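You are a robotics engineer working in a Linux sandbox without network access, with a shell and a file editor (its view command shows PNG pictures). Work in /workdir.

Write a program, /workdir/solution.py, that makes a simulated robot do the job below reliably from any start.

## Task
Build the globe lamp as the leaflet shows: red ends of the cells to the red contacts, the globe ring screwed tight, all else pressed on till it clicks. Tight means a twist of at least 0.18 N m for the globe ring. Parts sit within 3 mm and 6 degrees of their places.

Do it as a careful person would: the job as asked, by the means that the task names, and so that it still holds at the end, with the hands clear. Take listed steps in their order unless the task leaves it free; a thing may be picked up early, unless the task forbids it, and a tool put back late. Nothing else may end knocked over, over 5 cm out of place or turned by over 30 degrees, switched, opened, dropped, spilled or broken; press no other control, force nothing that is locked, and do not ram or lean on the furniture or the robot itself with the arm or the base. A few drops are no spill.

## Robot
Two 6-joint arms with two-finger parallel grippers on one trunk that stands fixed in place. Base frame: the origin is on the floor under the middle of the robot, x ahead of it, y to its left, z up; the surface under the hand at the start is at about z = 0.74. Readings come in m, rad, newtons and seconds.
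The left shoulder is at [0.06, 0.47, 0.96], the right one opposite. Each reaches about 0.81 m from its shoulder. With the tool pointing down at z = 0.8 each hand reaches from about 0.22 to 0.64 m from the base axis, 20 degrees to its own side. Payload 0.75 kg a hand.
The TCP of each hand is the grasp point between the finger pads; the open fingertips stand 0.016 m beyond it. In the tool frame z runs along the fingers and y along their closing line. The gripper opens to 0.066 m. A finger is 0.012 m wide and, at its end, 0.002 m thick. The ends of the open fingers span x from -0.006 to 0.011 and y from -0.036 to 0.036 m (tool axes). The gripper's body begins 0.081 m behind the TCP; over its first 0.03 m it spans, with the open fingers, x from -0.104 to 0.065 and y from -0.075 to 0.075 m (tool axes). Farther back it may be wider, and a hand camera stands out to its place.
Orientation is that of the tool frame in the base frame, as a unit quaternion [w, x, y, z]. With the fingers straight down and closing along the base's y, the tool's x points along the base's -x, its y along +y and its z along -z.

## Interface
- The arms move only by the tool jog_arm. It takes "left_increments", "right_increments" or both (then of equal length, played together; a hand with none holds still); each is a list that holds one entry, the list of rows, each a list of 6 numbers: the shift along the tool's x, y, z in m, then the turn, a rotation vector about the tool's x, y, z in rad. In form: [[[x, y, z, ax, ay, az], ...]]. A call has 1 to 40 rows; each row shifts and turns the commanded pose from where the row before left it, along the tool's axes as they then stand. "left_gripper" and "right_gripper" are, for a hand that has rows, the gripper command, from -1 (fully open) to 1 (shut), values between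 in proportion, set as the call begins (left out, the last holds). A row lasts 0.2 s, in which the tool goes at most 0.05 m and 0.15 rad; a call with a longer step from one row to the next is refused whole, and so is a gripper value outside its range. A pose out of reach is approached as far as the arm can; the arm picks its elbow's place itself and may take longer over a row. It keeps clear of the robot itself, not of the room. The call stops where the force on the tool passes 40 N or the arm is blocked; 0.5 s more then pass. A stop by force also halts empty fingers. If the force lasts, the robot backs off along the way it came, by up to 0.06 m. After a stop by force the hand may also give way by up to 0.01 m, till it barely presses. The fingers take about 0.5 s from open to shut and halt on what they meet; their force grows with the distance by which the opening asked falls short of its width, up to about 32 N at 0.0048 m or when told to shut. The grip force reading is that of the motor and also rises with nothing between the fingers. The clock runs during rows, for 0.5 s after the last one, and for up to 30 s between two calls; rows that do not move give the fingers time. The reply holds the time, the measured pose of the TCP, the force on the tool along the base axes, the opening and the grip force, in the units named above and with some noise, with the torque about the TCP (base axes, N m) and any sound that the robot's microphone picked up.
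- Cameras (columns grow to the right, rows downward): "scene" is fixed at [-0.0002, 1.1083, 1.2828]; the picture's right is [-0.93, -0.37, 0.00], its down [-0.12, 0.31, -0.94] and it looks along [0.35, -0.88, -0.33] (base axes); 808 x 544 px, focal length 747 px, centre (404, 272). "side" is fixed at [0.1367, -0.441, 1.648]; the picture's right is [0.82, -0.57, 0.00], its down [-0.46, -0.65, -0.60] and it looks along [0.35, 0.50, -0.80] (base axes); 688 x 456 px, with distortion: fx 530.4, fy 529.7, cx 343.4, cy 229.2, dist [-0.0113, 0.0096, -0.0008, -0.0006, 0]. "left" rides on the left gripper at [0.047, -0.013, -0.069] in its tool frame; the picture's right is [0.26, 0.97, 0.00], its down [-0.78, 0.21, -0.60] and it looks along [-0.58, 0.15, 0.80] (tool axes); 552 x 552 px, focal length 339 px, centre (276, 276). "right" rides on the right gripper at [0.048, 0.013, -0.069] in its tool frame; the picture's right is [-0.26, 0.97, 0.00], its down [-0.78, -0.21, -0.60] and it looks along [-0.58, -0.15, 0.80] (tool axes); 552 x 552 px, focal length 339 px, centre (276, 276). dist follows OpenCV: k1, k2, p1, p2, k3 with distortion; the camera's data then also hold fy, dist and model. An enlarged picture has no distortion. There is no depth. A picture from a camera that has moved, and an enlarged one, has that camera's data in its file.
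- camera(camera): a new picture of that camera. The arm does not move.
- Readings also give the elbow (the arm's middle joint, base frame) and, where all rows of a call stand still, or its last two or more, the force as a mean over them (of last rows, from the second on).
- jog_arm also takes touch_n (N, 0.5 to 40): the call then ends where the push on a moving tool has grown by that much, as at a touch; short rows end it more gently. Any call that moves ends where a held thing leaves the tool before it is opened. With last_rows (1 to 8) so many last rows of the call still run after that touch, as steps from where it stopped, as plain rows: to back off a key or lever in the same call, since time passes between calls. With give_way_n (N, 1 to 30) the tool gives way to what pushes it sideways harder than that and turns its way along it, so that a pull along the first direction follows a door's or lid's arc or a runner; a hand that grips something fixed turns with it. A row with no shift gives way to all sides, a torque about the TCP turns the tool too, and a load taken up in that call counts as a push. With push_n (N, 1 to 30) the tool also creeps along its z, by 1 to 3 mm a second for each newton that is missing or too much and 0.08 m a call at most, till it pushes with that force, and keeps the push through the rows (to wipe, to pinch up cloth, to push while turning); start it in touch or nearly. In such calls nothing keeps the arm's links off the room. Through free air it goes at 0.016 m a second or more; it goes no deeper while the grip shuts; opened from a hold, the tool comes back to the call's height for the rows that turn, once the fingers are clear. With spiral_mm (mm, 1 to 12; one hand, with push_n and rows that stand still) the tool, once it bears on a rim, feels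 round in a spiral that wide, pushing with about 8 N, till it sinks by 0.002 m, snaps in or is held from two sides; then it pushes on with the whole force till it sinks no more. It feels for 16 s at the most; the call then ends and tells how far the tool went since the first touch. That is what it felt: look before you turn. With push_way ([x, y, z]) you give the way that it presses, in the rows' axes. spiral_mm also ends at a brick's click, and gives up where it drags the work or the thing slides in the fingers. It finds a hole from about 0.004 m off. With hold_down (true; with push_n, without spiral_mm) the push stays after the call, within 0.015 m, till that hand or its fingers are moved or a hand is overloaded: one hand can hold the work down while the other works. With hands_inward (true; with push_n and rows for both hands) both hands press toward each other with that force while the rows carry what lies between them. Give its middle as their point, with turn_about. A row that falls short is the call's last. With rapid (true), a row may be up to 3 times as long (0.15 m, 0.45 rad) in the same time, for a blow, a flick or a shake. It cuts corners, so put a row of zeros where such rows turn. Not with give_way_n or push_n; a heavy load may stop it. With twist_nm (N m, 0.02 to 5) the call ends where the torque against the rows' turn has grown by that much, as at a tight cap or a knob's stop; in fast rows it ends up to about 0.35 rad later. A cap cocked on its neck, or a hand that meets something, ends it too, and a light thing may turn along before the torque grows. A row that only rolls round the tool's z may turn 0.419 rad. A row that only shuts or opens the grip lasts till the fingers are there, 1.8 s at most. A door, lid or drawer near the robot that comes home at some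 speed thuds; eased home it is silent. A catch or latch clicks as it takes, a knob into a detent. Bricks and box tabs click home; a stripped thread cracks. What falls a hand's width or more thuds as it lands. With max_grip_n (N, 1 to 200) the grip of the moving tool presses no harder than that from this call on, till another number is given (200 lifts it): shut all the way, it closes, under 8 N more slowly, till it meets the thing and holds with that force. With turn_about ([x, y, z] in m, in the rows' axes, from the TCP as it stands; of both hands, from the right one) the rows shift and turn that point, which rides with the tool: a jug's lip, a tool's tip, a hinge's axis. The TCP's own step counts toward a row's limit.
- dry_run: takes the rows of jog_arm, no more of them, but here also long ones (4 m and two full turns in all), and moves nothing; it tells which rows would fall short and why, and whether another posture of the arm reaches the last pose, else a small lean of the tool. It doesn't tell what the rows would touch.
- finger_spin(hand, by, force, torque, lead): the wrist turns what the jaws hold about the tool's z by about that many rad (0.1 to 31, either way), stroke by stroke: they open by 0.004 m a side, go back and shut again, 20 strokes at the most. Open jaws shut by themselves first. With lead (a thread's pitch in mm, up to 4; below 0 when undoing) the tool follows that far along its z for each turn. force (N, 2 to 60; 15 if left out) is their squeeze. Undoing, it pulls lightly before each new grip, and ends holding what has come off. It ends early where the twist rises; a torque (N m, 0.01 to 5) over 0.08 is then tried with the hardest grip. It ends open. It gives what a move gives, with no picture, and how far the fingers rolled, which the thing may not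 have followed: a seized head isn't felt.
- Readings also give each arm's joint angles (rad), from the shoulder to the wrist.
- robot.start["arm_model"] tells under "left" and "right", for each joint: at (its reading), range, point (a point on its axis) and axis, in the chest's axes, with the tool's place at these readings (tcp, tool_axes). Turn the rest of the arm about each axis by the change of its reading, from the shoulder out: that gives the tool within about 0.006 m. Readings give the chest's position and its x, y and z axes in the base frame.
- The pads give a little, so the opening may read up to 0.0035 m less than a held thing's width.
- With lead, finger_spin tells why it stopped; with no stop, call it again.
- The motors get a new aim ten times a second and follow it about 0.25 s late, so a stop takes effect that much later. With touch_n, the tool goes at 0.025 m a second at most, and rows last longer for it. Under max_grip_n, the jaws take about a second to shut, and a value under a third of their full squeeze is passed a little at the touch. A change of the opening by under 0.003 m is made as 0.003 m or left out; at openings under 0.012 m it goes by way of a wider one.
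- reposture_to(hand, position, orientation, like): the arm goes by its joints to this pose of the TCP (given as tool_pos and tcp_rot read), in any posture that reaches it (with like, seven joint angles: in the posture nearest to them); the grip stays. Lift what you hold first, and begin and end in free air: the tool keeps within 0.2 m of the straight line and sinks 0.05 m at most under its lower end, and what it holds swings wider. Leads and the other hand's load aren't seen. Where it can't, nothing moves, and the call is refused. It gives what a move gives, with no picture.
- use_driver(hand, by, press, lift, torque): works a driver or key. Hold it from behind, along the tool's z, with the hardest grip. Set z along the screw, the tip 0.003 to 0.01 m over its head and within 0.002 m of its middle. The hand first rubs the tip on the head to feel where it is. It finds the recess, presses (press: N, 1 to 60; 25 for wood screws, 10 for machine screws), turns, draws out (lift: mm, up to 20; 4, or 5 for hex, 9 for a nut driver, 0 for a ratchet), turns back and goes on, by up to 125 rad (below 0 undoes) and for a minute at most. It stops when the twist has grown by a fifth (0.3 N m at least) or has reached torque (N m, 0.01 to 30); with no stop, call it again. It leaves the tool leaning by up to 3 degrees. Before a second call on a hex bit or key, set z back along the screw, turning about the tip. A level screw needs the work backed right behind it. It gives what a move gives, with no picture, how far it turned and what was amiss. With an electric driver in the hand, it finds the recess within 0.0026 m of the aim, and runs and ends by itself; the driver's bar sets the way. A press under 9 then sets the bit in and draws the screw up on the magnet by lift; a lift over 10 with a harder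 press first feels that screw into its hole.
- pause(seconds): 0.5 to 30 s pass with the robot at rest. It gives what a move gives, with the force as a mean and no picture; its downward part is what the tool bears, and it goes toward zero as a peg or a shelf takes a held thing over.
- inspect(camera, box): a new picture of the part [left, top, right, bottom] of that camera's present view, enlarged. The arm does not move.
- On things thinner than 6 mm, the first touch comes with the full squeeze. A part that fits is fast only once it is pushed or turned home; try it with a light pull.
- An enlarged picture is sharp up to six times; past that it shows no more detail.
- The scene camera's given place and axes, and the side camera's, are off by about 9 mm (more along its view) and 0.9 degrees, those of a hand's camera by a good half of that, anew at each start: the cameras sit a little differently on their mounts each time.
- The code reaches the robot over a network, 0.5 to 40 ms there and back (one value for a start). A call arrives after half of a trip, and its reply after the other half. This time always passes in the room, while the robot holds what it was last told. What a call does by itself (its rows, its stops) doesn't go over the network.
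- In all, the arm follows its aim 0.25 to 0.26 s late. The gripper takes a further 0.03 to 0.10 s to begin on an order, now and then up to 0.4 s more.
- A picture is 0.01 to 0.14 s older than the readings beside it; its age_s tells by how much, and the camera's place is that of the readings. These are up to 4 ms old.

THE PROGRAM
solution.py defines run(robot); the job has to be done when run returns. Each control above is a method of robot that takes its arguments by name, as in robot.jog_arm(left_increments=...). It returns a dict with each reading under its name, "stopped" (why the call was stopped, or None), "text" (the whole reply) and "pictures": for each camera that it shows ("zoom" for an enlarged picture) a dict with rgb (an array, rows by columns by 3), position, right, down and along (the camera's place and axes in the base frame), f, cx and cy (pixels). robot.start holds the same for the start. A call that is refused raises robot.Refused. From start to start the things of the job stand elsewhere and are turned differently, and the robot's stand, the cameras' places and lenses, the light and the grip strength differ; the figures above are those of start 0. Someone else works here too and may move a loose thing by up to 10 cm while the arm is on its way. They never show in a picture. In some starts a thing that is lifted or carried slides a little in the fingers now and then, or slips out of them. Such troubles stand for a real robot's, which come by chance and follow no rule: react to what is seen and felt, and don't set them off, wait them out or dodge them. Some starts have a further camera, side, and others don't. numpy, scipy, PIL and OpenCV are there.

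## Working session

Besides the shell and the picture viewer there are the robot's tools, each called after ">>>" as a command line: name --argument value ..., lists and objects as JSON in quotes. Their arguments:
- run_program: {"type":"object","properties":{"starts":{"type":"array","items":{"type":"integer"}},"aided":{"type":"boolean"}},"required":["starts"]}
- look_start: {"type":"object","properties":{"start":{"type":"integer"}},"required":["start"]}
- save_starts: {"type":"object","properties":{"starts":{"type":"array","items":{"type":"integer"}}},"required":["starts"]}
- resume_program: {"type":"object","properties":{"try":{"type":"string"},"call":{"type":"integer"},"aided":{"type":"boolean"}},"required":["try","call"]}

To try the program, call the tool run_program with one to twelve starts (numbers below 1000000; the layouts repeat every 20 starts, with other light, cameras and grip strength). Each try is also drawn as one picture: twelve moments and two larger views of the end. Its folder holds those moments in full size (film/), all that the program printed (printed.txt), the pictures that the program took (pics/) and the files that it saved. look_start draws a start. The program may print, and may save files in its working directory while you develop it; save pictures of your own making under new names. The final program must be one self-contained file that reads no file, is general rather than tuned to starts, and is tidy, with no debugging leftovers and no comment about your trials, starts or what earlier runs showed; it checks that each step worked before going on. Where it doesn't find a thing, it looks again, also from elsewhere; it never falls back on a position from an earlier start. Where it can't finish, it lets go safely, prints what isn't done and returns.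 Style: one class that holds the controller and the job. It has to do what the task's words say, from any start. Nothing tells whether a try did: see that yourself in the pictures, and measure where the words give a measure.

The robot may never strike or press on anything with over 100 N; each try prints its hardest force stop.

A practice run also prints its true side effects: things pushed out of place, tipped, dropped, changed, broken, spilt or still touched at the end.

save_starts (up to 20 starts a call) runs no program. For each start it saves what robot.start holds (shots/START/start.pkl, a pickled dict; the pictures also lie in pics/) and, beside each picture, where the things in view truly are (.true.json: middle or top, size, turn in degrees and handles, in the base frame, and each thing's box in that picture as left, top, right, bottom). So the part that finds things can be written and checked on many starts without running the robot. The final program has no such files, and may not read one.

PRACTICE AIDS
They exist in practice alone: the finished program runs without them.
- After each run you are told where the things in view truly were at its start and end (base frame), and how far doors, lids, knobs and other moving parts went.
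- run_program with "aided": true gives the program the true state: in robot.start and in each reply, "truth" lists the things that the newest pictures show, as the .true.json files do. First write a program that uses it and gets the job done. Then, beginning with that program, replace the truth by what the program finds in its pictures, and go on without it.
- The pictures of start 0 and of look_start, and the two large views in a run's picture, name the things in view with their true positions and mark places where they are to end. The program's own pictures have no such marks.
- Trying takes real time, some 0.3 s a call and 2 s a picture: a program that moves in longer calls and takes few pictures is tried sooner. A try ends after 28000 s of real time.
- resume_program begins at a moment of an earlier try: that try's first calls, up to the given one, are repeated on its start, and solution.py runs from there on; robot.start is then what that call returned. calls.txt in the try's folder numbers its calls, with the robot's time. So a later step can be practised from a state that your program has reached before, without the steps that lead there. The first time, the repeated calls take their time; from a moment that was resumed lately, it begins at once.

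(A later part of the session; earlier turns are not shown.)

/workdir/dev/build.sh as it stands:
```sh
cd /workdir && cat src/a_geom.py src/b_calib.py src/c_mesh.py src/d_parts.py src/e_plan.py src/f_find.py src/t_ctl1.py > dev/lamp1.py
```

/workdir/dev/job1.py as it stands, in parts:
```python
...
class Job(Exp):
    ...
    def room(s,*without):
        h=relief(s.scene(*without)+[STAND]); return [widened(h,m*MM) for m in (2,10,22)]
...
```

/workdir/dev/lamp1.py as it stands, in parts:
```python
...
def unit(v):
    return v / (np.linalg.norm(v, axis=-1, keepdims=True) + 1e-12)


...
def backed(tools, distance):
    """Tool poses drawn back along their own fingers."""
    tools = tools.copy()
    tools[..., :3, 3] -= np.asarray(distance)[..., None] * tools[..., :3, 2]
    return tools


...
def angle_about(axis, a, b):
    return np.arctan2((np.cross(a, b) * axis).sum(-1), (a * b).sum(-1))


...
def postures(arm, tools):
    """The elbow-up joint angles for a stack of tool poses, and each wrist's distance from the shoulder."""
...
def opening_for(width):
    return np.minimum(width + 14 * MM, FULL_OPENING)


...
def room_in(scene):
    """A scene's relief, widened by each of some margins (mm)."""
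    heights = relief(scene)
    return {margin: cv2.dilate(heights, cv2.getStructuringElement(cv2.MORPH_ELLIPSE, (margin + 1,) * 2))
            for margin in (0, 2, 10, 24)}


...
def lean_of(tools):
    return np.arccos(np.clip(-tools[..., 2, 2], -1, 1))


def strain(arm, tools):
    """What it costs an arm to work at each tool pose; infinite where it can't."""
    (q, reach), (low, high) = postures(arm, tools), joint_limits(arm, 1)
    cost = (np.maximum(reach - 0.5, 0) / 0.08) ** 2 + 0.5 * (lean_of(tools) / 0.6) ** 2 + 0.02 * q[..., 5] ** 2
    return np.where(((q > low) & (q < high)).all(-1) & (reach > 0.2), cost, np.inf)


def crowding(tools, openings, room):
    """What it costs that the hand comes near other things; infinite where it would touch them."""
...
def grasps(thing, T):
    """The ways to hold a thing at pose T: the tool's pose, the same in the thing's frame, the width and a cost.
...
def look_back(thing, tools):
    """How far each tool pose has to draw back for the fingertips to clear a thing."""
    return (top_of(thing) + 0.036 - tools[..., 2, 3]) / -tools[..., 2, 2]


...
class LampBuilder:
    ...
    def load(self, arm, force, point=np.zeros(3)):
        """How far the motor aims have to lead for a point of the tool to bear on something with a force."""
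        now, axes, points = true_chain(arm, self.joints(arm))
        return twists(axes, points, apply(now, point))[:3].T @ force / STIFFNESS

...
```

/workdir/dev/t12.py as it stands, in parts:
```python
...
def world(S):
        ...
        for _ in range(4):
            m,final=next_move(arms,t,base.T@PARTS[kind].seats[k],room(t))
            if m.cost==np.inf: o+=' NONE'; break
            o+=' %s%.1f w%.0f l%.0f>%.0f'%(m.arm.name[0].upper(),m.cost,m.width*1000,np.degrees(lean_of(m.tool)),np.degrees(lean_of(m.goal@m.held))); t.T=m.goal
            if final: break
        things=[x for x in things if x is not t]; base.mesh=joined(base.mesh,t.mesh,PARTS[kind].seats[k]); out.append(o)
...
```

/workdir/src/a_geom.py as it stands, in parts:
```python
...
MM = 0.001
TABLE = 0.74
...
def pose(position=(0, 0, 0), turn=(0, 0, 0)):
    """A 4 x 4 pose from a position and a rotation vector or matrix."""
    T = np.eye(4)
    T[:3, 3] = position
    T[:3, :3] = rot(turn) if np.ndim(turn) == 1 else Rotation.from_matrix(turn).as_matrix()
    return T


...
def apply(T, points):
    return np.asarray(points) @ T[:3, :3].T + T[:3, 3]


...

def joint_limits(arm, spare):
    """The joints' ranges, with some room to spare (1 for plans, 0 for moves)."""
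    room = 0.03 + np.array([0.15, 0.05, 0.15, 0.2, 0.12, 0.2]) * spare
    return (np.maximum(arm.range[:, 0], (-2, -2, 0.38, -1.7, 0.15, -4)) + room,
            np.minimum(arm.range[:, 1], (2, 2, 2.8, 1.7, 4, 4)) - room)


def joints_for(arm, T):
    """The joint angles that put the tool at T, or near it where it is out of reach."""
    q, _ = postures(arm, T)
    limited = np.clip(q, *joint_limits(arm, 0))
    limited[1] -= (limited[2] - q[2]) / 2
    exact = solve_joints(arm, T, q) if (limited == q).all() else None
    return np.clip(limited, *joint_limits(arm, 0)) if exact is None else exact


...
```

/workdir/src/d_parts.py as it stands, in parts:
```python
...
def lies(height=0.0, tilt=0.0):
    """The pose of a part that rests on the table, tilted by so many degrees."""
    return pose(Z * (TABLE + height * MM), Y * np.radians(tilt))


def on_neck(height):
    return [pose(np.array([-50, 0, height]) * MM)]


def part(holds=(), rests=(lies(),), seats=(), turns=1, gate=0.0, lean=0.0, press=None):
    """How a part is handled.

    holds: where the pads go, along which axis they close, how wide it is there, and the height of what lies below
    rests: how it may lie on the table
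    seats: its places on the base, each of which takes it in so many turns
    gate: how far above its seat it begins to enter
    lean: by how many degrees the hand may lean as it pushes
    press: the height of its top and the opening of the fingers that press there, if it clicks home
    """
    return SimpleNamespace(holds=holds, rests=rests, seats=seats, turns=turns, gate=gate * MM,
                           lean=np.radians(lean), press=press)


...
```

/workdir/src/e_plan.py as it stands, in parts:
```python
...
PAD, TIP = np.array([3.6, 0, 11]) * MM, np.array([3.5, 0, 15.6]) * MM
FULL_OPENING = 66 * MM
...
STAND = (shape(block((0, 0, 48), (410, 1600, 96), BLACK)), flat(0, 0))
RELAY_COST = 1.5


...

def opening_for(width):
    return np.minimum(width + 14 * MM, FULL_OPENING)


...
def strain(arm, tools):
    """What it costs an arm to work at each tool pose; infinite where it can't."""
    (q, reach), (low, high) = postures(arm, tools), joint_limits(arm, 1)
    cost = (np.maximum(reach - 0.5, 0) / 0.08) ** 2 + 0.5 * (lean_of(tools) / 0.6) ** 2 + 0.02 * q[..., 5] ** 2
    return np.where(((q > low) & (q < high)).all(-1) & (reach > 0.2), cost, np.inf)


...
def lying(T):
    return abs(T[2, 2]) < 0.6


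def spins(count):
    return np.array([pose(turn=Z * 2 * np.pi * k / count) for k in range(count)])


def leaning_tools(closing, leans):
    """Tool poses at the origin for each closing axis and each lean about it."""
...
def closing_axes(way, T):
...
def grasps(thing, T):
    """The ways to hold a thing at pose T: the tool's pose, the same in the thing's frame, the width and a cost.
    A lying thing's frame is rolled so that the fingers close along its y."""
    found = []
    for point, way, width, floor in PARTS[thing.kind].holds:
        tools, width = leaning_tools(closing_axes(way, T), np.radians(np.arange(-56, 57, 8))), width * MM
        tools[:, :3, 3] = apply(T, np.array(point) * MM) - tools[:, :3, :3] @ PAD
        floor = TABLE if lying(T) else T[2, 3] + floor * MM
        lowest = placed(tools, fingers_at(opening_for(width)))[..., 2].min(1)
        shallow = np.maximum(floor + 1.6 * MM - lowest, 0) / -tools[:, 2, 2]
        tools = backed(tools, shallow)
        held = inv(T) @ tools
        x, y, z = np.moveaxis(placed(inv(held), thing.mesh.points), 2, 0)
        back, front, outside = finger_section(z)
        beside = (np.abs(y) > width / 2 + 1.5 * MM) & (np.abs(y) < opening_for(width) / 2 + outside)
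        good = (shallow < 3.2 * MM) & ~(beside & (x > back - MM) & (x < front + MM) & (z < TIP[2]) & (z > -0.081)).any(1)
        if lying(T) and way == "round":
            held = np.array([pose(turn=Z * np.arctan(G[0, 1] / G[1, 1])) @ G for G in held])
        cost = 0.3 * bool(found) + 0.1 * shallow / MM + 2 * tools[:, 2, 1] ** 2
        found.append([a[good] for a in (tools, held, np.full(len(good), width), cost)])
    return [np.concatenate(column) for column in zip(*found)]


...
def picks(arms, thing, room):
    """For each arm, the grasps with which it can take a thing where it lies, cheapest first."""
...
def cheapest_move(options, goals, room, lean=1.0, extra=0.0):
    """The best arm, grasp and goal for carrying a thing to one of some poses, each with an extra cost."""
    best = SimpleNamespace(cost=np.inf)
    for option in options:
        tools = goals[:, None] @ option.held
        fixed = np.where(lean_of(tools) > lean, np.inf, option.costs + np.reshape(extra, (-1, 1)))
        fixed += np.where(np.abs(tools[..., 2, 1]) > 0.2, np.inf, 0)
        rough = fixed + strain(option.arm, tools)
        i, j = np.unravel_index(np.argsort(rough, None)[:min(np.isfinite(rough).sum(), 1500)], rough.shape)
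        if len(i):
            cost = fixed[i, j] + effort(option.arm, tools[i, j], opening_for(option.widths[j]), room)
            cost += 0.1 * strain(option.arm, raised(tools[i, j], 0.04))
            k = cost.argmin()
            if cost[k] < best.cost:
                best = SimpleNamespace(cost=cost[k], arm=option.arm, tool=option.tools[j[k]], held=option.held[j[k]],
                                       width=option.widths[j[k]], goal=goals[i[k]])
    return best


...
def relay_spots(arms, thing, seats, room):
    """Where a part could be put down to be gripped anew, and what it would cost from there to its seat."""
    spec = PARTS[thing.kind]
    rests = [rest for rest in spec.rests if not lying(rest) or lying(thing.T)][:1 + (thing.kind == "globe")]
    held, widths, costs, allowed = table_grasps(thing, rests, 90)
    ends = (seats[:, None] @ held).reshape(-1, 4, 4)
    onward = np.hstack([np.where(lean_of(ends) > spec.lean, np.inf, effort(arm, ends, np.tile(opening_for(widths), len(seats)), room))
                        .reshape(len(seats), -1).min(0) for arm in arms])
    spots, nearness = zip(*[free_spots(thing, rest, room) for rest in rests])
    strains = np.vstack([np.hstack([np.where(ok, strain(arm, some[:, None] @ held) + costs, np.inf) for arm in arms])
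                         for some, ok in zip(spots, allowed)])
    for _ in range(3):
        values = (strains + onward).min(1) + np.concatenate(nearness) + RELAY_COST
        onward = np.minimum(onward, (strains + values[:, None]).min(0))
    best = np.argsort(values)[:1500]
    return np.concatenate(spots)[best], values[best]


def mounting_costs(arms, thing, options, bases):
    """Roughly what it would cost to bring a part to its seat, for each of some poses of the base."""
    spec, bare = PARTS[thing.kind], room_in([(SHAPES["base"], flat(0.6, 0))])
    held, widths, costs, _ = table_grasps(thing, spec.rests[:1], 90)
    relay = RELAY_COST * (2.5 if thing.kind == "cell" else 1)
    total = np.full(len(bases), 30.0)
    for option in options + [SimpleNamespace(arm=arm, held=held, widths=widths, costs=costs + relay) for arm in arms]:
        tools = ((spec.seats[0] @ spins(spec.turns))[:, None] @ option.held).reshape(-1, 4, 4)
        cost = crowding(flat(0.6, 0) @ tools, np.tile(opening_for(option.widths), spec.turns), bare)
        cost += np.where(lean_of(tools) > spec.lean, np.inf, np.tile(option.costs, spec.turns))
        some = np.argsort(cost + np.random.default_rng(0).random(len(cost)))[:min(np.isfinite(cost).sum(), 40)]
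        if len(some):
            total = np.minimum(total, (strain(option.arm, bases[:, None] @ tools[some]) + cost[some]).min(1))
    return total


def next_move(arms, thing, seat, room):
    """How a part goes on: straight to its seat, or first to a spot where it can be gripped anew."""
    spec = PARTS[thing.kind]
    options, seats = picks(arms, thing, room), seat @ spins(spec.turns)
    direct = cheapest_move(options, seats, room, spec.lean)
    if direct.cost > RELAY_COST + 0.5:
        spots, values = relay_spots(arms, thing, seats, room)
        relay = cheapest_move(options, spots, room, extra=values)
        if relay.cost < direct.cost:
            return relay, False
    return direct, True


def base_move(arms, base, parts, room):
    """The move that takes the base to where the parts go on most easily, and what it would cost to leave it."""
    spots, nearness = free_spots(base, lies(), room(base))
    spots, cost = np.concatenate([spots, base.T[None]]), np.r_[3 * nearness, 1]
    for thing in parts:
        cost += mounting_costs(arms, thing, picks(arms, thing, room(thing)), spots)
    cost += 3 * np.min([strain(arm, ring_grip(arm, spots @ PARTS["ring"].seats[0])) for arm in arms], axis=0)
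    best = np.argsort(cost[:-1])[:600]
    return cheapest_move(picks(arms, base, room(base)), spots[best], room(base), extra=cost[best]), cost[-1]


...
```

```bash
cd /workdir/dev && nproc && free -g && cat > t13.py <<'EOF'
from t12 import *
for S in (13,4,6,15):
    st=pickle.load(open(f'/workdir/shots/{S}/start.pkl','rb')); arms=LampBuilder(SimpleNamespace(start=st)).arms
    things=world(S); room=lambda x:room_in([(t.mesh,t.T) for t in things if t is not x]); t=[t for t in things if t.kind=='stick'][0]
    a=arms[0]; d=t.T[:3,3]-a.shoulder
    print(S,t.T[:3,3],'dist',np.linalg.norm(d[:2]),'axis rel',np.degrees(angle_about(Z,unit(d*(1,1,0)),t.T[:3,2])))
    tools,held,w,c=grasps(t,t.T); r=room(t)
    q,reach=postures(a,tools); cr=crowding(tools,opening_for(w),r); s=strain(a,tools); cb=crowding(tools,opening_for(w),room_in([]))
    for k in np.argsort(reach)[:12]: print('  w%.0f lean %.0f reach %.3f'%(w[k]*1000,np.degrees(lean_of(tools[k])),reach[k]),q[k],'crowd',cr[k],cb[k],'strain %.1f'%s[k])
print(a.range)
EOF
python3 t13.py; python3 lay.py
```

```text
2
               total        used        free      shared  buff/cache   available
Mem:               3           0           3           0           0           3
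Swap:              0           0           0
13 [ 0.64 -0.02  0.76] dist 0.7553751672130347 axis rel -9.640238670260198
  w33 lean 57 reach 0.586 [0.69 1.27 0.72 0.34 0.16 2.46] crowd inf inf strain inf
  w33 lean 57 reach 0.588 [ 0.69  1.28  0.68  0.27  0.19 -0.61] crowd inf inf strain inf
  w33 lean 56 reach 0.590 [0.65 1.3  0.65 0.69 0.29 2.35] crowd inf inf strain inf
  w33 lean 56 reach 0.593 [ 0.66  1.31  0.61  0.62  0.31 -0.72] crowd inf inf strain inf
  w33 lean 57 reach 0.594 [0.62 1.34 0.59 0.91 0.4  2.36] crowd inf inf strain inf
  w33 lean 57 reach 0.598 [ 0.62  1.36  0.53  0.84  0.43 -0.7 ] crowd inf inf strain inf
  w33 lean 50 reach 0.598 [ 0.7   1.33  0.52 -0.02  0.43  2.82] crowd inf inf strain inf
  w33 lean 50 reach 0.602 [ 0.71  1.37  0.43 -0.02  0.48 -0.31] crowd inf 0.3 strain inf
  w33 lean 48 reach 0.604 [0.66 1.41 0.34 0.29 0.58 2.75] crowd inf inf strain inf
  w33 lean 48 reach 0.608 [ 0.66  1.47  0.2   0.26  0.66 -0.35] crowd inf 0.0 strain inf
  w33 lean 50 reach 0.610 [0.62 1.49 0.2  0.52 0.7  2.78] crowd inf inf strain inf
  w33 lean 50 reach 0.614 [ 0.62  1.48  0.2   0.51  0.71 -0.35] crowd inf 0.3 strain inf
4 [0.63 0.06 0.76] dist 0.7049811395155015 axis rel -111.55258055031443
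  w52 lean 56 reach 0.542 [0.53 1.08 1.12 1.53 0.38 1.34] crowd inf inf strain inf
  w52 lean 56 reach 0.545 [ 0.54  1.08  1.1   1.48  0.38 -1.74] crowd inf inf strain inf
  w52 lean 48 reach 0.555 [0.55 1.08 1.03 0.94 0.41 1.93] crowd inf inf strain 1.5
  w52 lean 48 reach 0.558 [ 0.55  1.09  0.99  0.89  0.42 -1.15] crowd 0.3 0.0 strain 1.5
  w52 lean 40 reach 0.571 [0.56 1.11 0.88 0.53 0.56 2.35] crowd 0.3 0.0 strain 1.6
  w52 lean 40 reach 0.576 [ 0.57  1.13  0.83  0.5   0.59 -0.76] crowd 0.0 0.0 strain 1.6
  w52 lean 32 reach 0.592 [0.58 1.2  0.63 0.3  0.81 2.57] crowd 0.0 0.0 strain inf
  w52 lean 32 reach 0.597 [ 0.58  1.24  0.54  0.28  0.86 -0.54] crowd 0.0 0.0 strain inf
  w33 lean 29 reach 0.612 [ 0.55  1.4   0.2   0.29  1.11 -2.2 ] crowd 0.0 0.0 strain inf
  w52 lean 24 reach 0.615 [0.6  1.4  0.2  0.17 1.16 2.71] crowd 0.0 0.0 strain inf
  w33 lean 29 reach 0.615 [0.54 1.4  0.2  0.3  1.11 0.93] crowd 0.0 0.0 strain inf
  w17 lean 42 reach 0.617 [ 0.83  1.45  0.2  -0.69  1.18  1.62] crowd inf 0.0 strain inf
6 [0.58 0.   0.76] dist 0.7010001625757128 axis rel 119.67285467412466
  w52 lean 56 reach 0.549 [ 0.86  1.1   1.07 -1.4   0.53 -1.37] crowd inf inf strain 1.7
  w52 lean 56 reach 0.551 [ 0.85  1.1   1.05 -1.37  0.53  1.73] crowd inf inf strain 1.8
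  w52 lean 48 reach 0.560 [ 0.84  1.1   0.98 -0.99  0.55 -1.78] crowd inf inf strain 1.6
  w52 lean 48 reach 0.563 [ 0.83  1.1   0.96 -0.95  0.56  1.32] crowd inf 0.0 strain 1.6
  w52 lean 40 reach 0.574 [ 0.81  1.13  0.84 -0.63  0.66 -2.13] crowd inf 0.0 strain 1.6
  w52 lean 40 reach 0.579 [ 0.81  1.14  0.8  -0.61  0.69  0.98] crowd inf 0.0 strain inf
  w17 lean 50 reach 0.592 [ 0.5   1.28  0.62  0.93  0.94 -1.81] crowd 0.3 0.3 strain inf
  w17 lean 50 reach 0.593 [0.49 1.29 0.62 0.93 0.94 1.32] crowd inf inf strain inf
  w52 lean 32 reach 0.593 [ 0.79  1.21  0.62 -0.39  0.87 -2.37] crowd 0.3 0.0 strain inf
  w17 lean 42 reach 0.593 [0.52 1.26 0.61 0.74 0.91 1.48] crowd 0.0 0.0 strain inf
  w17 lean 42 reach 0.593 [ 0.53  1.25  0.61  0.73  0.92 -1.64] crowd 0.0 0.0 strain inf
  w17 lean 57 reach 0.595 [ 0.46  1.33  0.58  1.1   1.   -1.94] crowd inf inf strain inf
15 [0.59 0.03 0.76] dist 0.6928264839319319 axis rel 5.592822031585029
  w33 lean 57 reach 0.524 [0.68 1.03 1.25 2.96 0.14 0.47] crowd inf inf strain inf
  w33 lean 57 reach 0.526 [ 0.68  1.02  1.23  2.9   0.12 -2.61] crowd inf inf strain inf
  w33 lean 56 reach 0.526 [ 0.72  1.03  1.23 -2.27  0.14 -0.79] crowd inf inf strain inf
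  w33 lean 57 reach 0.529 [ 0.76  1.04  1.22 -1.94  0.26 -1.34] crowd inf inf strain inf
  w33 lean 56 reach 0.529 [ 0.72  1.02  1.21 -2.14  0.13  2.22] crowd inf inf strain inf
  w33 lean 57 reach 0.532 [ 0.77  1.04  1.19 -1.85  0.26  1.72] crowd inf inf strain inf
  w33 lean 50 reach 0.537 [0.67 1.02 1.16 0.69 0.12 2.73] crowd inf inf strain inf
  w33 lean 48 reach 0.540 [ 0.72  1.03  1.14 -0.58  0.17 -2.49] crowd inf inf strain inf
  w33 lean 50 reach 0.541 [ 0.67  1.03  1.13  0.6   0.14 -0.32] crowd inf 0.3 strain inf
  w33 lean 50 reach 0.544 [ 0.77  1.05  1.11 -1.08  0.3  -2.19] crowd inf inf strain 1.4
  w33 lean 48 reach 0.545 [ 0.72  1.03  1.1  -0.5   0.19  0.58] crowd inf 0.0 strain inf
  w33 lean 50 reach 0.548 [ 0.77  1.05  1.08 -1.01  0.32  0.88] crowd 0.3 0.3 strain 1.4
[[-3.05  3.05]
 [-1.82  1.22]
 [ 0.03  3.11]
 [-3.05  3.05]
 [-1.83  2.2 ]
 [-3.05  3.05]]
```

View /workdir/dev/a.png

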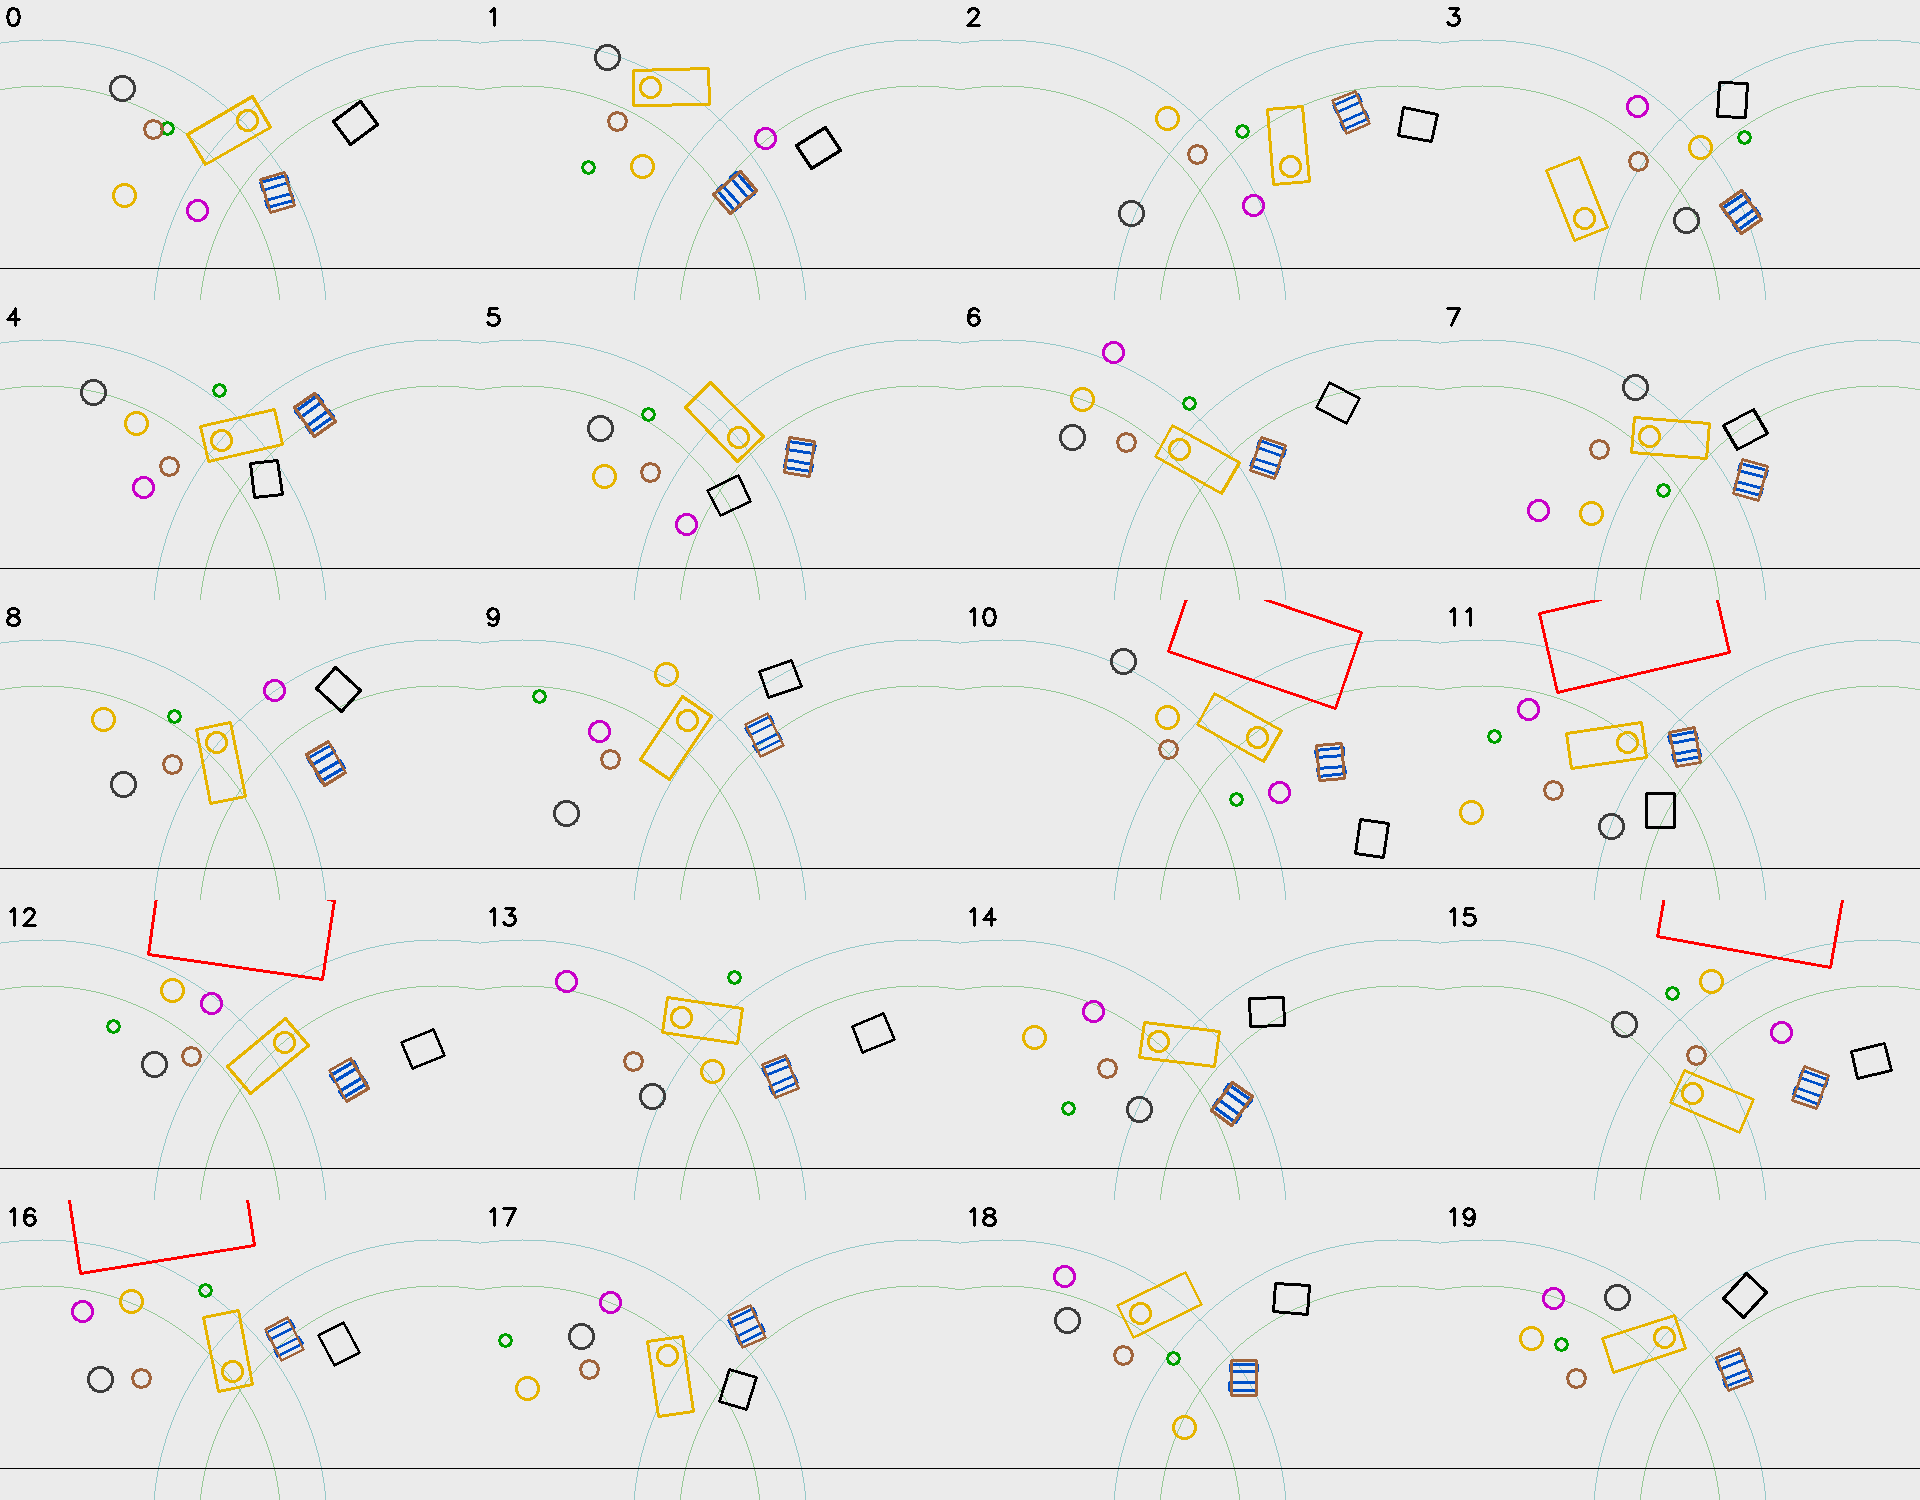

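```bash
cd /workdir && python3 - <<'EOF'
def sub(p,*pairs):
    s=open(p).read()
    for a,b in pairs:
        assert s.count(a)==1,(p,a,s.count(a))
        s=s.replace(a,b)
    open(p,'w').write(s)
open('dev/sub.py','w').write('''def sub(p,*pairs):
    p='/workdir/'+p; s=open(p).read()
    for a,b in pairs:
        assert s.count(a)==1,(p,a,s.count(a))
        s=s.replace(a,b)
    open(p,'w').write(s)
''')
s=open('src/d_parts.py').read()
s=s[:s.index('def part(')]+'''def hold(point, way, width, floor=0.0, short=0.0):
    """Where the pads go, along which axis they close, how wide the part is there, the height of what lies
    below them, and how far they stay short of the point."""
    return np.array(point) * MM, way, width * MM, floor * MM, short * MM


def part(holds=(), rests=(lies(),), seats=(), turns=1, gate=0.0, lean=0.0, press=None):
    """How a part is handled.

    holds: where it can be gripped, best first
    rests: how it may lie on the table
    seats: its places on the base, each of which takes it in so many turns
    gate: how far above its seat it begins to enter
    lean: by how many degrees the hand may lean as it pushes
    press: the height of its top and the opening of the fingers that press there, if it clicks home
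    """
    return SimpleNamespace(holds=holds, rests=rests, seats=seats, turns=turns, gate=gate * MM,
                           lean=np.radians(lean), press=press)


PARTS = {
    "base": part([hold((-50, 0, 34), "round", 48, 24)]),
    "cell": part([hold((0, 0, 0), "round", 18)], [lies(9.05, 90), lies(17, 90)],
                 [pose(np.array([38, y, 36]) * MM, Y * np.pi / 2) for y in (17, -17)], 1, 15, 30, (9, 0)),
    "cover": part([hold((0, 0, 33), "y", 13, 26.3), hold((0, 0, 33), "x", 43, 26.3)], [lies()],
                  [pose(np.array([38, 0, 24]) * MM)], 2, 22, 35, (39.3, 0)),
    "stick": part([hold((0, 0, 27), "round", 17), hold((0, 0, 1.6), "round", 33), hold((-3, 0, 21), "z", 52),
                   hold((0, 0, 1.6), "z", 4, short=15)], [lies(16.2, 100.6)], on_neck(30), 24, 6, 62, (46.6, 0)),
    "globe": part([hold((0, 0, 17), "round", 42, 8.3)], [lies(), lies(24.7, 92.8)], on_neck(37.1), 24, 6.5, 35),
    "ring": part([hold((0, 0, 8), "round", 58)], [lies()], on_neck(36.2), 24, 69, 25),
    "hat": part([hold((0, 0, 7), "round", 54)], [lies()], on_neck(108.7), 2, 10, 30, (16, 26)),
    "wooden ring": part(),
}
RING_HOME, THREAD_PITCH = 30.6 * MM, 2 * MM
'''
open('src/d_parts.py','w').write(s)
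sub('src/a_geom.py',('''def joint_limits(arm, spare):
    """The joints' ranges, with some room to spare (1 for plans, 0 for moves)."""
    room = 0.03 + np.array([0.15, 0.05, 0.15, 0.2, 0.12, 0.2]) * spare
    return (np.maximum(arm.range[:, 0], (-2, -2, 0.38, -1.7, 0.15, -4)) + room,
            np.minimum(arm.range[:, 1], (2, 2, 2.8, 1.7, 4, 4)) - room)
''','''def joint_limits(arm):
    """The joints' ranges, short of their stops and of the postures in which two of them line up."""
    return (np.maximum(arm.range[:, 0] + 0.03, (-2, -2, 0.4, -1.7, 0.16, -4)),
            np.minimum(arm.range[:, 1] - 0.03, (2, 2, 2.8, 1.7, 4, 4)))
'''),('np.clip(q, *joint_limits(arm, 0))','np.clip(q, *joint_limits(arm))'),('np.clip(limited, *joint_limits(arm, 0))','np.clip(limited, *joint_limits(arm))'))
sub('src/e_plan.py',
('RELAY_COST = 1.5','RELAY_COST = 1.5\nSPARE = np.array([0.2, 0.1, 0.2, 0.4, 0.2, 0.35])'),
('''    (q, reach), (low, high) = postures(arm, tools), joint_limits(arm, 1)
''','''    (q, reach), (low, high) = postures(arm, tools), joint_limits(arm)
    spare = (np.minimum(q - low, high - q) / SPARE).min(-1)
'''),
('''    return np.where(((q > low) & (q < high)).all(-1) & (reach > 0.2), cost, np.inf)''',
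'''    return np.where((spare > 0.1) & (reach > 0.2), cost + 3 * np.maximum(1 - spare, 0) ** 2, np.inf)'''),
('''def opening_for(width):
    return np.minimum(width + 14 * MM, FULL_OPENING)''','''def opening_for(width, play=14 * MM):
    return np.minimum(width + play, FULL_OPENING)


def letting_go(width):
    return opening_for(width, 8 * MM)'''),
('''    for point, way, width, floor in PARTS[thing.kind].holds:
        tools, width = leaning_tools(closing_axes(way, T), np.radians(np.arange(-56, 57, 8))), width * MM
        tools[:, :3, 3] = apply(T, np.array(point) * MM) - tools[:, :3, :3] @ PAD
        floor = TABLE if lying(T) else T[2, 3] + floor * MM
''','''    for point, way, width, floor, short in PARTS[thing.kind].holds:
        tools = leaning_tools(closing_axes(way, T), np.radians(np.arange(-56, 57, 8)))
        tools[:, :3, 3] = apply(T, point) - tools[:, :3, :3] @ (PAD + Z * short)
        floor = TABLE if lying(T) else T[2, 3] + floor
'''),
('tools[i, j], opening_for(option.widths[j]), room)','tools[i, j], letting_go(option.widths[j]), room)'),
('np.tile(opening_for(widths), len(seats))','np.tile(letting_go(widths), len(seats))'),
('np.tile(opening_for(option.widths), spec.turns)','np.tile(letting_go(option.widths), spec.turns)'),
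('np.r_[3 * nearness, 1]\n','np.r_[3 * nearness, 1]\n    cost += (spots[:, 1, 3] / 0.25) ** 2\n'),
)
s=open('src/e_plan.py').read()
a=s.index('def next_move'); b=s.index('def base_move')
s=s[:a]+'''def next_move(arms, thing, seat, room, relays=3):
    """How a part goes on: straight to its seat, or first to a spot where it can be gripped anew."""
    spec = PARTS[thing.kind]
    options, seats = picks(arms, thing, room), seat @ spins(spec.turns)
    best = cheapest_move(options, seats, room, spec.lean)
    best.final = True
    if relays and best.cost > RELAY_COST + 0.5:
        spots, values = relay_spots(arms, thing, seats, room)
        for _ in range(relays ** 2):
            move = cheapest_move(options, spots, room, extra=values)
            if move.cost > best.cost - 0.4 or move.cost == np.inf:
                break
            there = SimpleNamespace(kind=thing.kind, mesh=thing.mesh, T=move.goal)
            apart = np.abs(spots - move.goal)[:, :3].max(1) @ (1, 1, 1, 25)
            extra = RELAY_COST + next_move(arms, there, seat, room, relays - 1).cost - values[apart.argmin()]
            values[apart < 1.3] += np.clip(extra, 0.1, 3)
            move.cost, move.final = move.cost + max(extra, 0), False
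            best = min(best, move, key=lambda m: m.cost)
    return best


'''+s[b:]
open('src/e_plan.py','w').write(s)
sub('dev/t12.py',('m,final=next_move','m=next_move'),('if final:','if m.final:'))
EOF
sh dev/build.sh; cd dev; export OMP_NUM_THREADS=1; (python3 t12.py 0 1 2 3 4 5 6 7 8 9 > o1.txt 2>&1 &  python3 t12.py 10 11 12 13 14 15 16 17 18 19 > o2.txt 2>&1; wait); cat o1.txt o2.txt
```

```text
0 1s+2s base 10.1/inf r l32 (0.52 0.03 120)->(0.31 -0.27 -90) | cell R0.0 w18 l0>0 | cell R0.4 w18 l0>0 | cover R0.1 w13 l0>0 | stick L5.0 w17 l40>61 | globe R1.0 w42 l24>24 | ring L2.6 w58 l16>16 R0.5 w58 l8>8 | hat L2.1 w54 l0>0 R0.5 w54 l8>8
1 1s+1s base 9.6/inf l l24 (0.63 0.12 -89)->(0.31 0.08 -120) | cell R0.2 w18 l16>16 | cell R1.2 w18 l8>8 | cover R0.4 w13 l8>8 | stick L2.6 w17 l40>61 | globe R1.3 w42 l32>32 | ring L3.2 w58 l24>24 | hat L0.3 w54 l0>0
2 1s+4s base 7.4/8.6 r l0 (0.49 -0.21 5)->(0.39 -0.25 30) | cell R0.0 w18 l0>0 | cell R0.6 w18 l0>0 | cover R0.0 w13 l0>0 | stick R4.7 w17 l17>8 R2.6 w17 l40>61 | globe R0.0 w42 l0>0 | ring L2.0 w58 l8>8 R0.4 w58 l8>8 | hat L2.8 w54 l24>24 R0.3 w54 l0>0
3 1s+2s base 10.5/15.7 l l0 (0.36 0.24 22)->(0.31 0.15 -90) | cell R1.3 w18 l24>24 | cell R1.6 w18 l16>16 | cover R1.8 w13 l32>32 | stick R4.5 w17 l16>16 L2.7 w17 l48>53 | globe L1.0 w42 l24>24 | ring L0.7 w58 l8>8 | hat L2.7 w54 l24>24
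4 1s+2s base 10.0/inf l l16 (0.51 -0.00 -77)->(0.29 -0.03 -90) | cell R1.0 w18 l0>0 | cell NONE | cover R0.2 w13 l8>8 | stick L7.3 w52 l40>40 L2.6 w17 l40>61 | globe L0.0 w42 l0>0 | ring L0.6 w58 l8>8 | hat L0.4 w54 l8>8
5 1s+3s base 9.3/inf r l24 (0.54 -0.01 44)->(0.31 -0.22 90) | cell R0.4 w18 l16>16 | cell R0.6 w18 l16>16 | cover R0.3 w13 l8>8 | stick L4.8 w17 l17>8 R2.7 w17 l40>61 | globe R0.8 w42 l24>24 | ring L2.0 w58 l8>8 R0.4 w58 l8>8 | hat L2.0 w54 l8>8 R0.4 w54 l8>8
6 1s+7s base 5.9/13.2 l l16 (0.45 0.01 -119)->(0.34 0.00 -90) | cell R0.3 w18 l16>16 | cell R0.4 w18 l8>8 | cover R0.3 w13 l8>8 | stick L7.3 w52 l40>40 L2.6 w17 l40>61 | globe L4.3 w42 l32>32 | ring L0.4 w58 l8>8 | hat L0.6 w54 l16>16
7 1s+2s base 7.8/inf l l16 (0.51 0.02 -95)->(0.29 0.00 -90) | cell R0.0 w18 l0>0 | cell R0.6 w18 l16>16 | cover R0.6 w43 l8>8 | stick L4.3 w17 l8>8 L2.6 w17 l40>61 | globe L0.0 w42 l0>0 | ring L3.6 w58 l32>32 L0.4 w58 l8>8 | hat L0.3 w54 l0>0
8 1s+1s base 6.6/inf l l16 (0.45 0.05 -169)->(0.34 0.02 -90) | cell R0.3 w18 l16>16 | cell R0.6 w18 l16>16 | cover R0.9 w13 l24>24 | stick L2.7 w17 l40>61 | globe R1.8 w42 l32>32 | ring L0.4 w58 l8>8 | hat L0.3 w54 l0>0
9 1s+8s base 11.7/inf l l24 (0.51 0.10 146)->(0.31 0.05 -90) | cell R0.8 w18 l16>16 | cell R4.7 w18 l16>16 | cover R2.5 w43 l32>32 | stick L4.2 w17 l8>8 L2.6 w17 l40>61 | globe L0.0 w42 l0>0 | ring L0.4 w58 l8>8 | hat L4.1 w54 l40>40 L0.3 w54 l0>0
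10 1s+1s base 8.8/13.0 r l8 (0.53 -0.09 61)->(0.48 -0.12 90) | cell R0.8 w18 l16>16 | cell R1.0 w18 l16>16 | cover R0.6 w13 l16>16 | stick R3.8 w17 l40>61 | globe R0.1 w42 l8>8 | ring L4.0 w58 l40>40 R0.4 w58 l8>8 | hat L3.0 w54 l24>24 R0.4 w54 l8>8
11 1s+7s base 7.3/10.6 l l8 (0.49 0.17 98)->(0.46 0.20 60) | cell L1.2 w18 l24>24 | cell L2.1 w18 l24>24 | cover L0.1 w13 l0>0 | stick L4.1 w17 l0>0 L2.6 w17 l40>61 | globe L0.1 w42 l8>8 | ring L0.4 w58 l8>8 | hat L0.3 w54 l0>0
12 1s+1s base 6.7/13.5 r l16 (0.46 -0.07 130)->(0.31 -0.08 -90) | cell R0.3 w18 l16>16 | cell R0.4 w18 l0>0 | cover R0.0 w13 l0>0 | stick L4.2 w17 l0>0 L2.6 w17 l40>61 | globe L1.4 w42 l32>32 | ring L0.5 w58 l8>8 | hat L1.4 w54 l24>24
13 1s+1s base 5.6/inf l l16 (0.55 0.04 -98)->(0.31 0.00 -90) | cell R0.1 w18 l0>0 | cell R0.3 w18 l0>0 | cover R0.1 w13 l0>0 | stick NONE | globe L0.4 w42 l16>16 | ring L0.4 w58 l8>8 | hat L0.9 w54 l8>8
14 1s+1s base 8.2/14.7 l l16 (0.49 0.05 -97)->(0.34 0.05 180) | cell R0.9 w18 l0>0 | cell R2.0 w18 l0>0 | cover R1.1 w43 l24>24 | stick L2.9 w17 l48>53 | globe L0.2 w42 l8>8 | ring L0.7 w58 l8>8 | hat L0.5 w54 l8>8
15 1s+2s base 5.5/7.5 r l8 (0.35 -0.08 -113)->(0.31 -0.08 -90) | cell R0.3 w18 l16>16 | cell R0.3 w18 l0>0 | cover R0.0 w13 l0>0 | stick L6.9 w33 l42>40 L2.6 w17 l40>61 | globe R0.1 w42 l8>8 | ring L0.8 w58 l24>24 | hat R4.6 w54 l40>40 R0.4 w54 l8>8
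16 1s+2s base 6.5/21.1 l l16 (0.47 0.03 11)->(0.31 0.00 -90) | cell R0.6 w18 l0>0 | cell R2.2 w18 l16>16 | cover R0.0 w13 l0>0 | stick L6.4 w52 l32>32 L2.8 w17 l48>53 | globe L0.1 w42 l8>8 | ring L0.4 w58 l8>8 | hat L0.7 w54 l16>16
17 1s+1s base 11.0/13.6 l l8 (0.41 0.12 -172)->(0.36 0.12 -150) | cell R2.9 w18 l24>24 | cell L7.8 w18 l48>48 L0.4 w18 l0>0 | cover L1.1 w13 l16>16 | stick L2.6 w17 l40>61 | globe L0.3 w42 l16>16 | ring L0.4 w58 l8>8 | hat L0.3 w54 l0>0
18 1s+5s base 8.3/inf l l16 (0.58 0.10 -64)->(0.29 -0.12 -90) | cell R0.0 w18 l0>0 | cell R0.6 w18 l16>16 | cover R1.1 w43 l16>16 | stick L4.6 w17 l16>16 R2.8 w17 l48>53 | globe L0.7 w42 l24>24 | ring L0.9 w58 l24>24 | hat R1.1 w54 l8>8
19 1s+4s base 7.3/inf l l24 (0.49 0.09 108)->(0.31 0.05 -90) | cell R0.3 w18 l16>16 | cell R0.6 w18 l16>16 | cover R1.8 w43 l24>24 | stick L4.1 w17 l0>0 L2.6 w17 l40>61 | globe L0.3 w42 l16>16 | ring L1.3 w58 l24>24 | hat L0.3 w54 l0>0
```

```bash
cd /workdir/dev && cat > t13.py <<'EOF'
from t12 import *
for S,kind,n in ((13,'stick',0),(4,'cell',1),(17,'cell',1)):
    st=pickle.load(open(f'/workdir/shots/{S}/start.pkl','rb')); arms=LampBuilder(SimpleNamespace(start=st)).arms
    things=[t for t in world(S) if t.kind!='base']; t=[t for t in things if t.kind==kind][n]; room=lambda x:room_in([(t.mesh,t.T) for t in things if t.kind!=kind])
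    a=arms[1]; d=t.T[:3,3]-a.shoulder
    print(S,t.T[:3,3],'dist',np.linalg.norm(d[:2]),'axis rel',np.degrees(angle_about(Z,unit(d*(1,1,0)),t.T[:3,2])))
    tools,held,w,c=grasps(t,t.T); r=room(t)
    q,reach=postures(a,tools); cr=crowding(tools,opening_for(w),r); s=strain(a,tools); cb=crowding(tools,opening_for(w),room_in([])); s2=strain(a,backed(tools,look_back(t,tools)))
    for k in [k for k in np.argsort(reach) if cb[k]<9][:12]: print('  w%.0f lean %.0f roll %.2f reach %.3f'%(w[k]*1000,np.degrees(lean_of(tools[k])),tools[k,2,1],reach[k]),q[k],'crowd',cr[k],cb[k],'strain %.1f %.1f'%(s[k],s2[k]))
EOF
python3 t13.py
```

```text
13 [ 0.64 -0.02  0.76] dist 0.7313532242078354 axis rel -88.05613172041627
  w52 lean 48 roll 0.00 reach 0.582 [ 0.62  1.2   0.76  0.17  0.35 -0.22] crowd 0.0 0.0 strain inf 2.8
  w52 lean 40 roll -0.00 reach 0.596 [0.62 1.27 0.56 0.09 0.62 3.01] crowd 0.0 0.0 strain inf 3.5
  w52 lean 40 roll 0.00 reach 0.601 [ 0.62  1.32  0.44  0.08  0.68 -0.12] crowd 0.0 0.0 strain inf 1.3
  w52 lean 32 roll -0.00 reach 0.619 [0.62 1.42 0.2  0.05 0.97 3.05] crowd 0.0 0.0 strain inf inf
  w52 lean 32 roll 0.00 reach 0.624 [ 0.62  1.41  0.2   0.05  0.98 -0.09] crowd 0.0 0.0 strain inf inf
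  w33 lean 29 roll 0.49 reach 0.627 [ 0.67  1.4   0.2  -0.04  1.03  1.66] crowd 0.0 0.0 strain inf inf
  w33 lean 29 roll -0.49 reach 0.627 [ 0.68  1.4   0.2  -0.05  1.03 -1.47] crowd 0.0 0.0 strain inf inf
  w52 lean 24 roll -0.00 reach 0.644 [0.63 1.4  0.2  0.03 1.13 3.06] crowd 0.0 0.0 strain inf inf
  w52 lean 24 roll 0.00 reach 0.650 [ 0.63  1.39  0.2   0.03  1.14 -0.08] crowd 0.0 0.0 strain inf inf
  w52 lean 16 roll -0.00 reach 0.671 [0.63 1.38 0.2  0.02 1.29 3.07] crowd 0.0 0.0 strain inf inf
  w33 lean 15 roll 0.25 reach 0.678 [ 0.66  1.38  0.2  -0.    1.31  1.58] crowd 0.0 0.0 strain inf inf
  w33 lean 15 roll -0.25 reach 0.678 [ 0.67  1.38  0.2  -0.01  1.31 -1.55] crowd 0.0 0.0 strain inf inf
4 [ 0.58 -0.16  0.76] dist 0.6024415407323767 axis rel -84.51521217927846
  w18 lean 31 roll 0.50 reach 0.497 [ 0.56  0.81  1.42 -0.28  0.4   1.77] crowd inf 0.0 strain 0.5 0.5
  w18 lean 31 roll -0.50 reach 0.497 [ 0.58  0.81  1.42 -0.3   0.4  -1.34] crowd inf 0.0 strain 0.4 0.4
  w18 lean 30 roll -0.50 reach 0.498 [ 0.52  0.81  1.41  0.14  0.4  -1.79] crowd inf 0.0 strain 0.4 0.4
  w18 lean 30 roll 0.50 reach 0.499 [0.51 0.81 1.41 0.16 0.41 1.32] crowd inf 0.0 strain 0.4 0.4
  w18 lean 34 roll 0.50 reach 0.499 [ 0.62  0.82  1.4  -0.64  0.47  2.15] crowd inf 0.0 strain 0.6 0.6
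  w18 lean 34 roll -0.50 reach 0.500 [ 0.64  0.83  1.4  -0.65  0.48 -0.97] crowd inf 0.0 strain 0.5 0.5
  w18 lean 31 roll -0.50 reach 0.503 [ 0.46  0.83  1.38  0.49  0.49 -2.16] crowd inf 0.0 strain 0.5 0.5
  w18 lean 31 roll 0.50 reach 0.504 [0.45 0.83 1.37 0.5  0.5  0.97] crowd inf 0.0 strain 0.4 0.4
  w18 lean 38 roll 0.50 reach 0.505 [ 0.68  0.86  1.37 -0.87  0.59  2.4 ] crowd inf 0.0 strain 0.7 0.7
  w18 lean 38 roll -0.50 reach 0.507 [ 0.69  0.87  1.36 -0.87  0.6  -0.74] crowd inf 0.0 strain 0.6 0.6
  w18 lean 34 roll -0.50 reach 0.511 [ 0.41  0.86  1.33  0.7   0.62 -2.38] crowd inf 0.0 strain 0.6 0.6
  w18 lean 34 roll 0.50 reach 0.514 [0.39 0.87 1.31 0.7  0.63 0.75] crowd inf 0.0 strain 0.5 0.5
17 [ 0.55 -0.05  0.76] dist 0.6452029293175907 axis rel -105.15918108591464
  w18 lean 34 roll 0.50 reach 0.534 [0.64 0.93 1.18 0.38 0.49 1.41] crowd inf 0.0 strain 0.7 0.5
  w18 lean 38 roll -0.50 reach 0.534 [ 0.6   0.95  1.18  0.69  0.54 -2.04] crowd inf 0.0 strain 0.9 0.7
  w18 lean 34 roll -0.50 reach 0.534 [ 0.65  0.93  1.18  0.36  0.49 -1.7 ] crowd inf 0.0 strain 0.7 0.6
  w18 lean 38 roll 0.50 reach 0.535 [0.59 0.95 1.18 0.7  0.55 1.09] crowd inf 0.0 strain 0.8 0.6
  w18 lean 31 roll 0.50 reach 0.537 [0.69 0.93 1.16 0.02 0.51 1.78] crowd inf 0.0 strain 0.7 0.5
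  w18 lean 43 roll -0.50 reach 0.538 [ 0.55  0.98  1.15  0.92  0.64 -2.27] crowd inf 0.0 strain 1.1 0.9
  w18 lean 31 roll -0.50 reach 0.538 [ 0.71  0.94  1.15  0.01  0.51 -1.34] crowd inf 0.0 strain 0.7 0.5
  w18 lean 43 roll 0.50 reach 0.539 [0.54 0.99 1.14 0.93 0.65 0.86] crowd inf 0.0 strain 1.0 0.8
  w18 lean 30 roll 0.50 reach 0.543 [ 0.75  0.95  1.11 -0.28  0.59  2.07] crowd inf 0.0 strain 0.8 0.6
  w18 lean 48 roll -0.50 reach 0.546 [ 0.5   1.04  1.1   1.07  0.78 -2.42] crowd inf 0.0 strain 1.4 1.2
  w18 lean 30 roll -0.50 reach 0.546 [ 0.76  0.96  1.1  -0.28  0.6  -1.05] crowd inf 0.0 strain 0.7 0.5
  w18 lean 48 roll 0.50 reach 0.548 [0.49 1.05 1.08 1.07 0.79 0.72] crowd inf 0.3 strain 1.4 1.1
```

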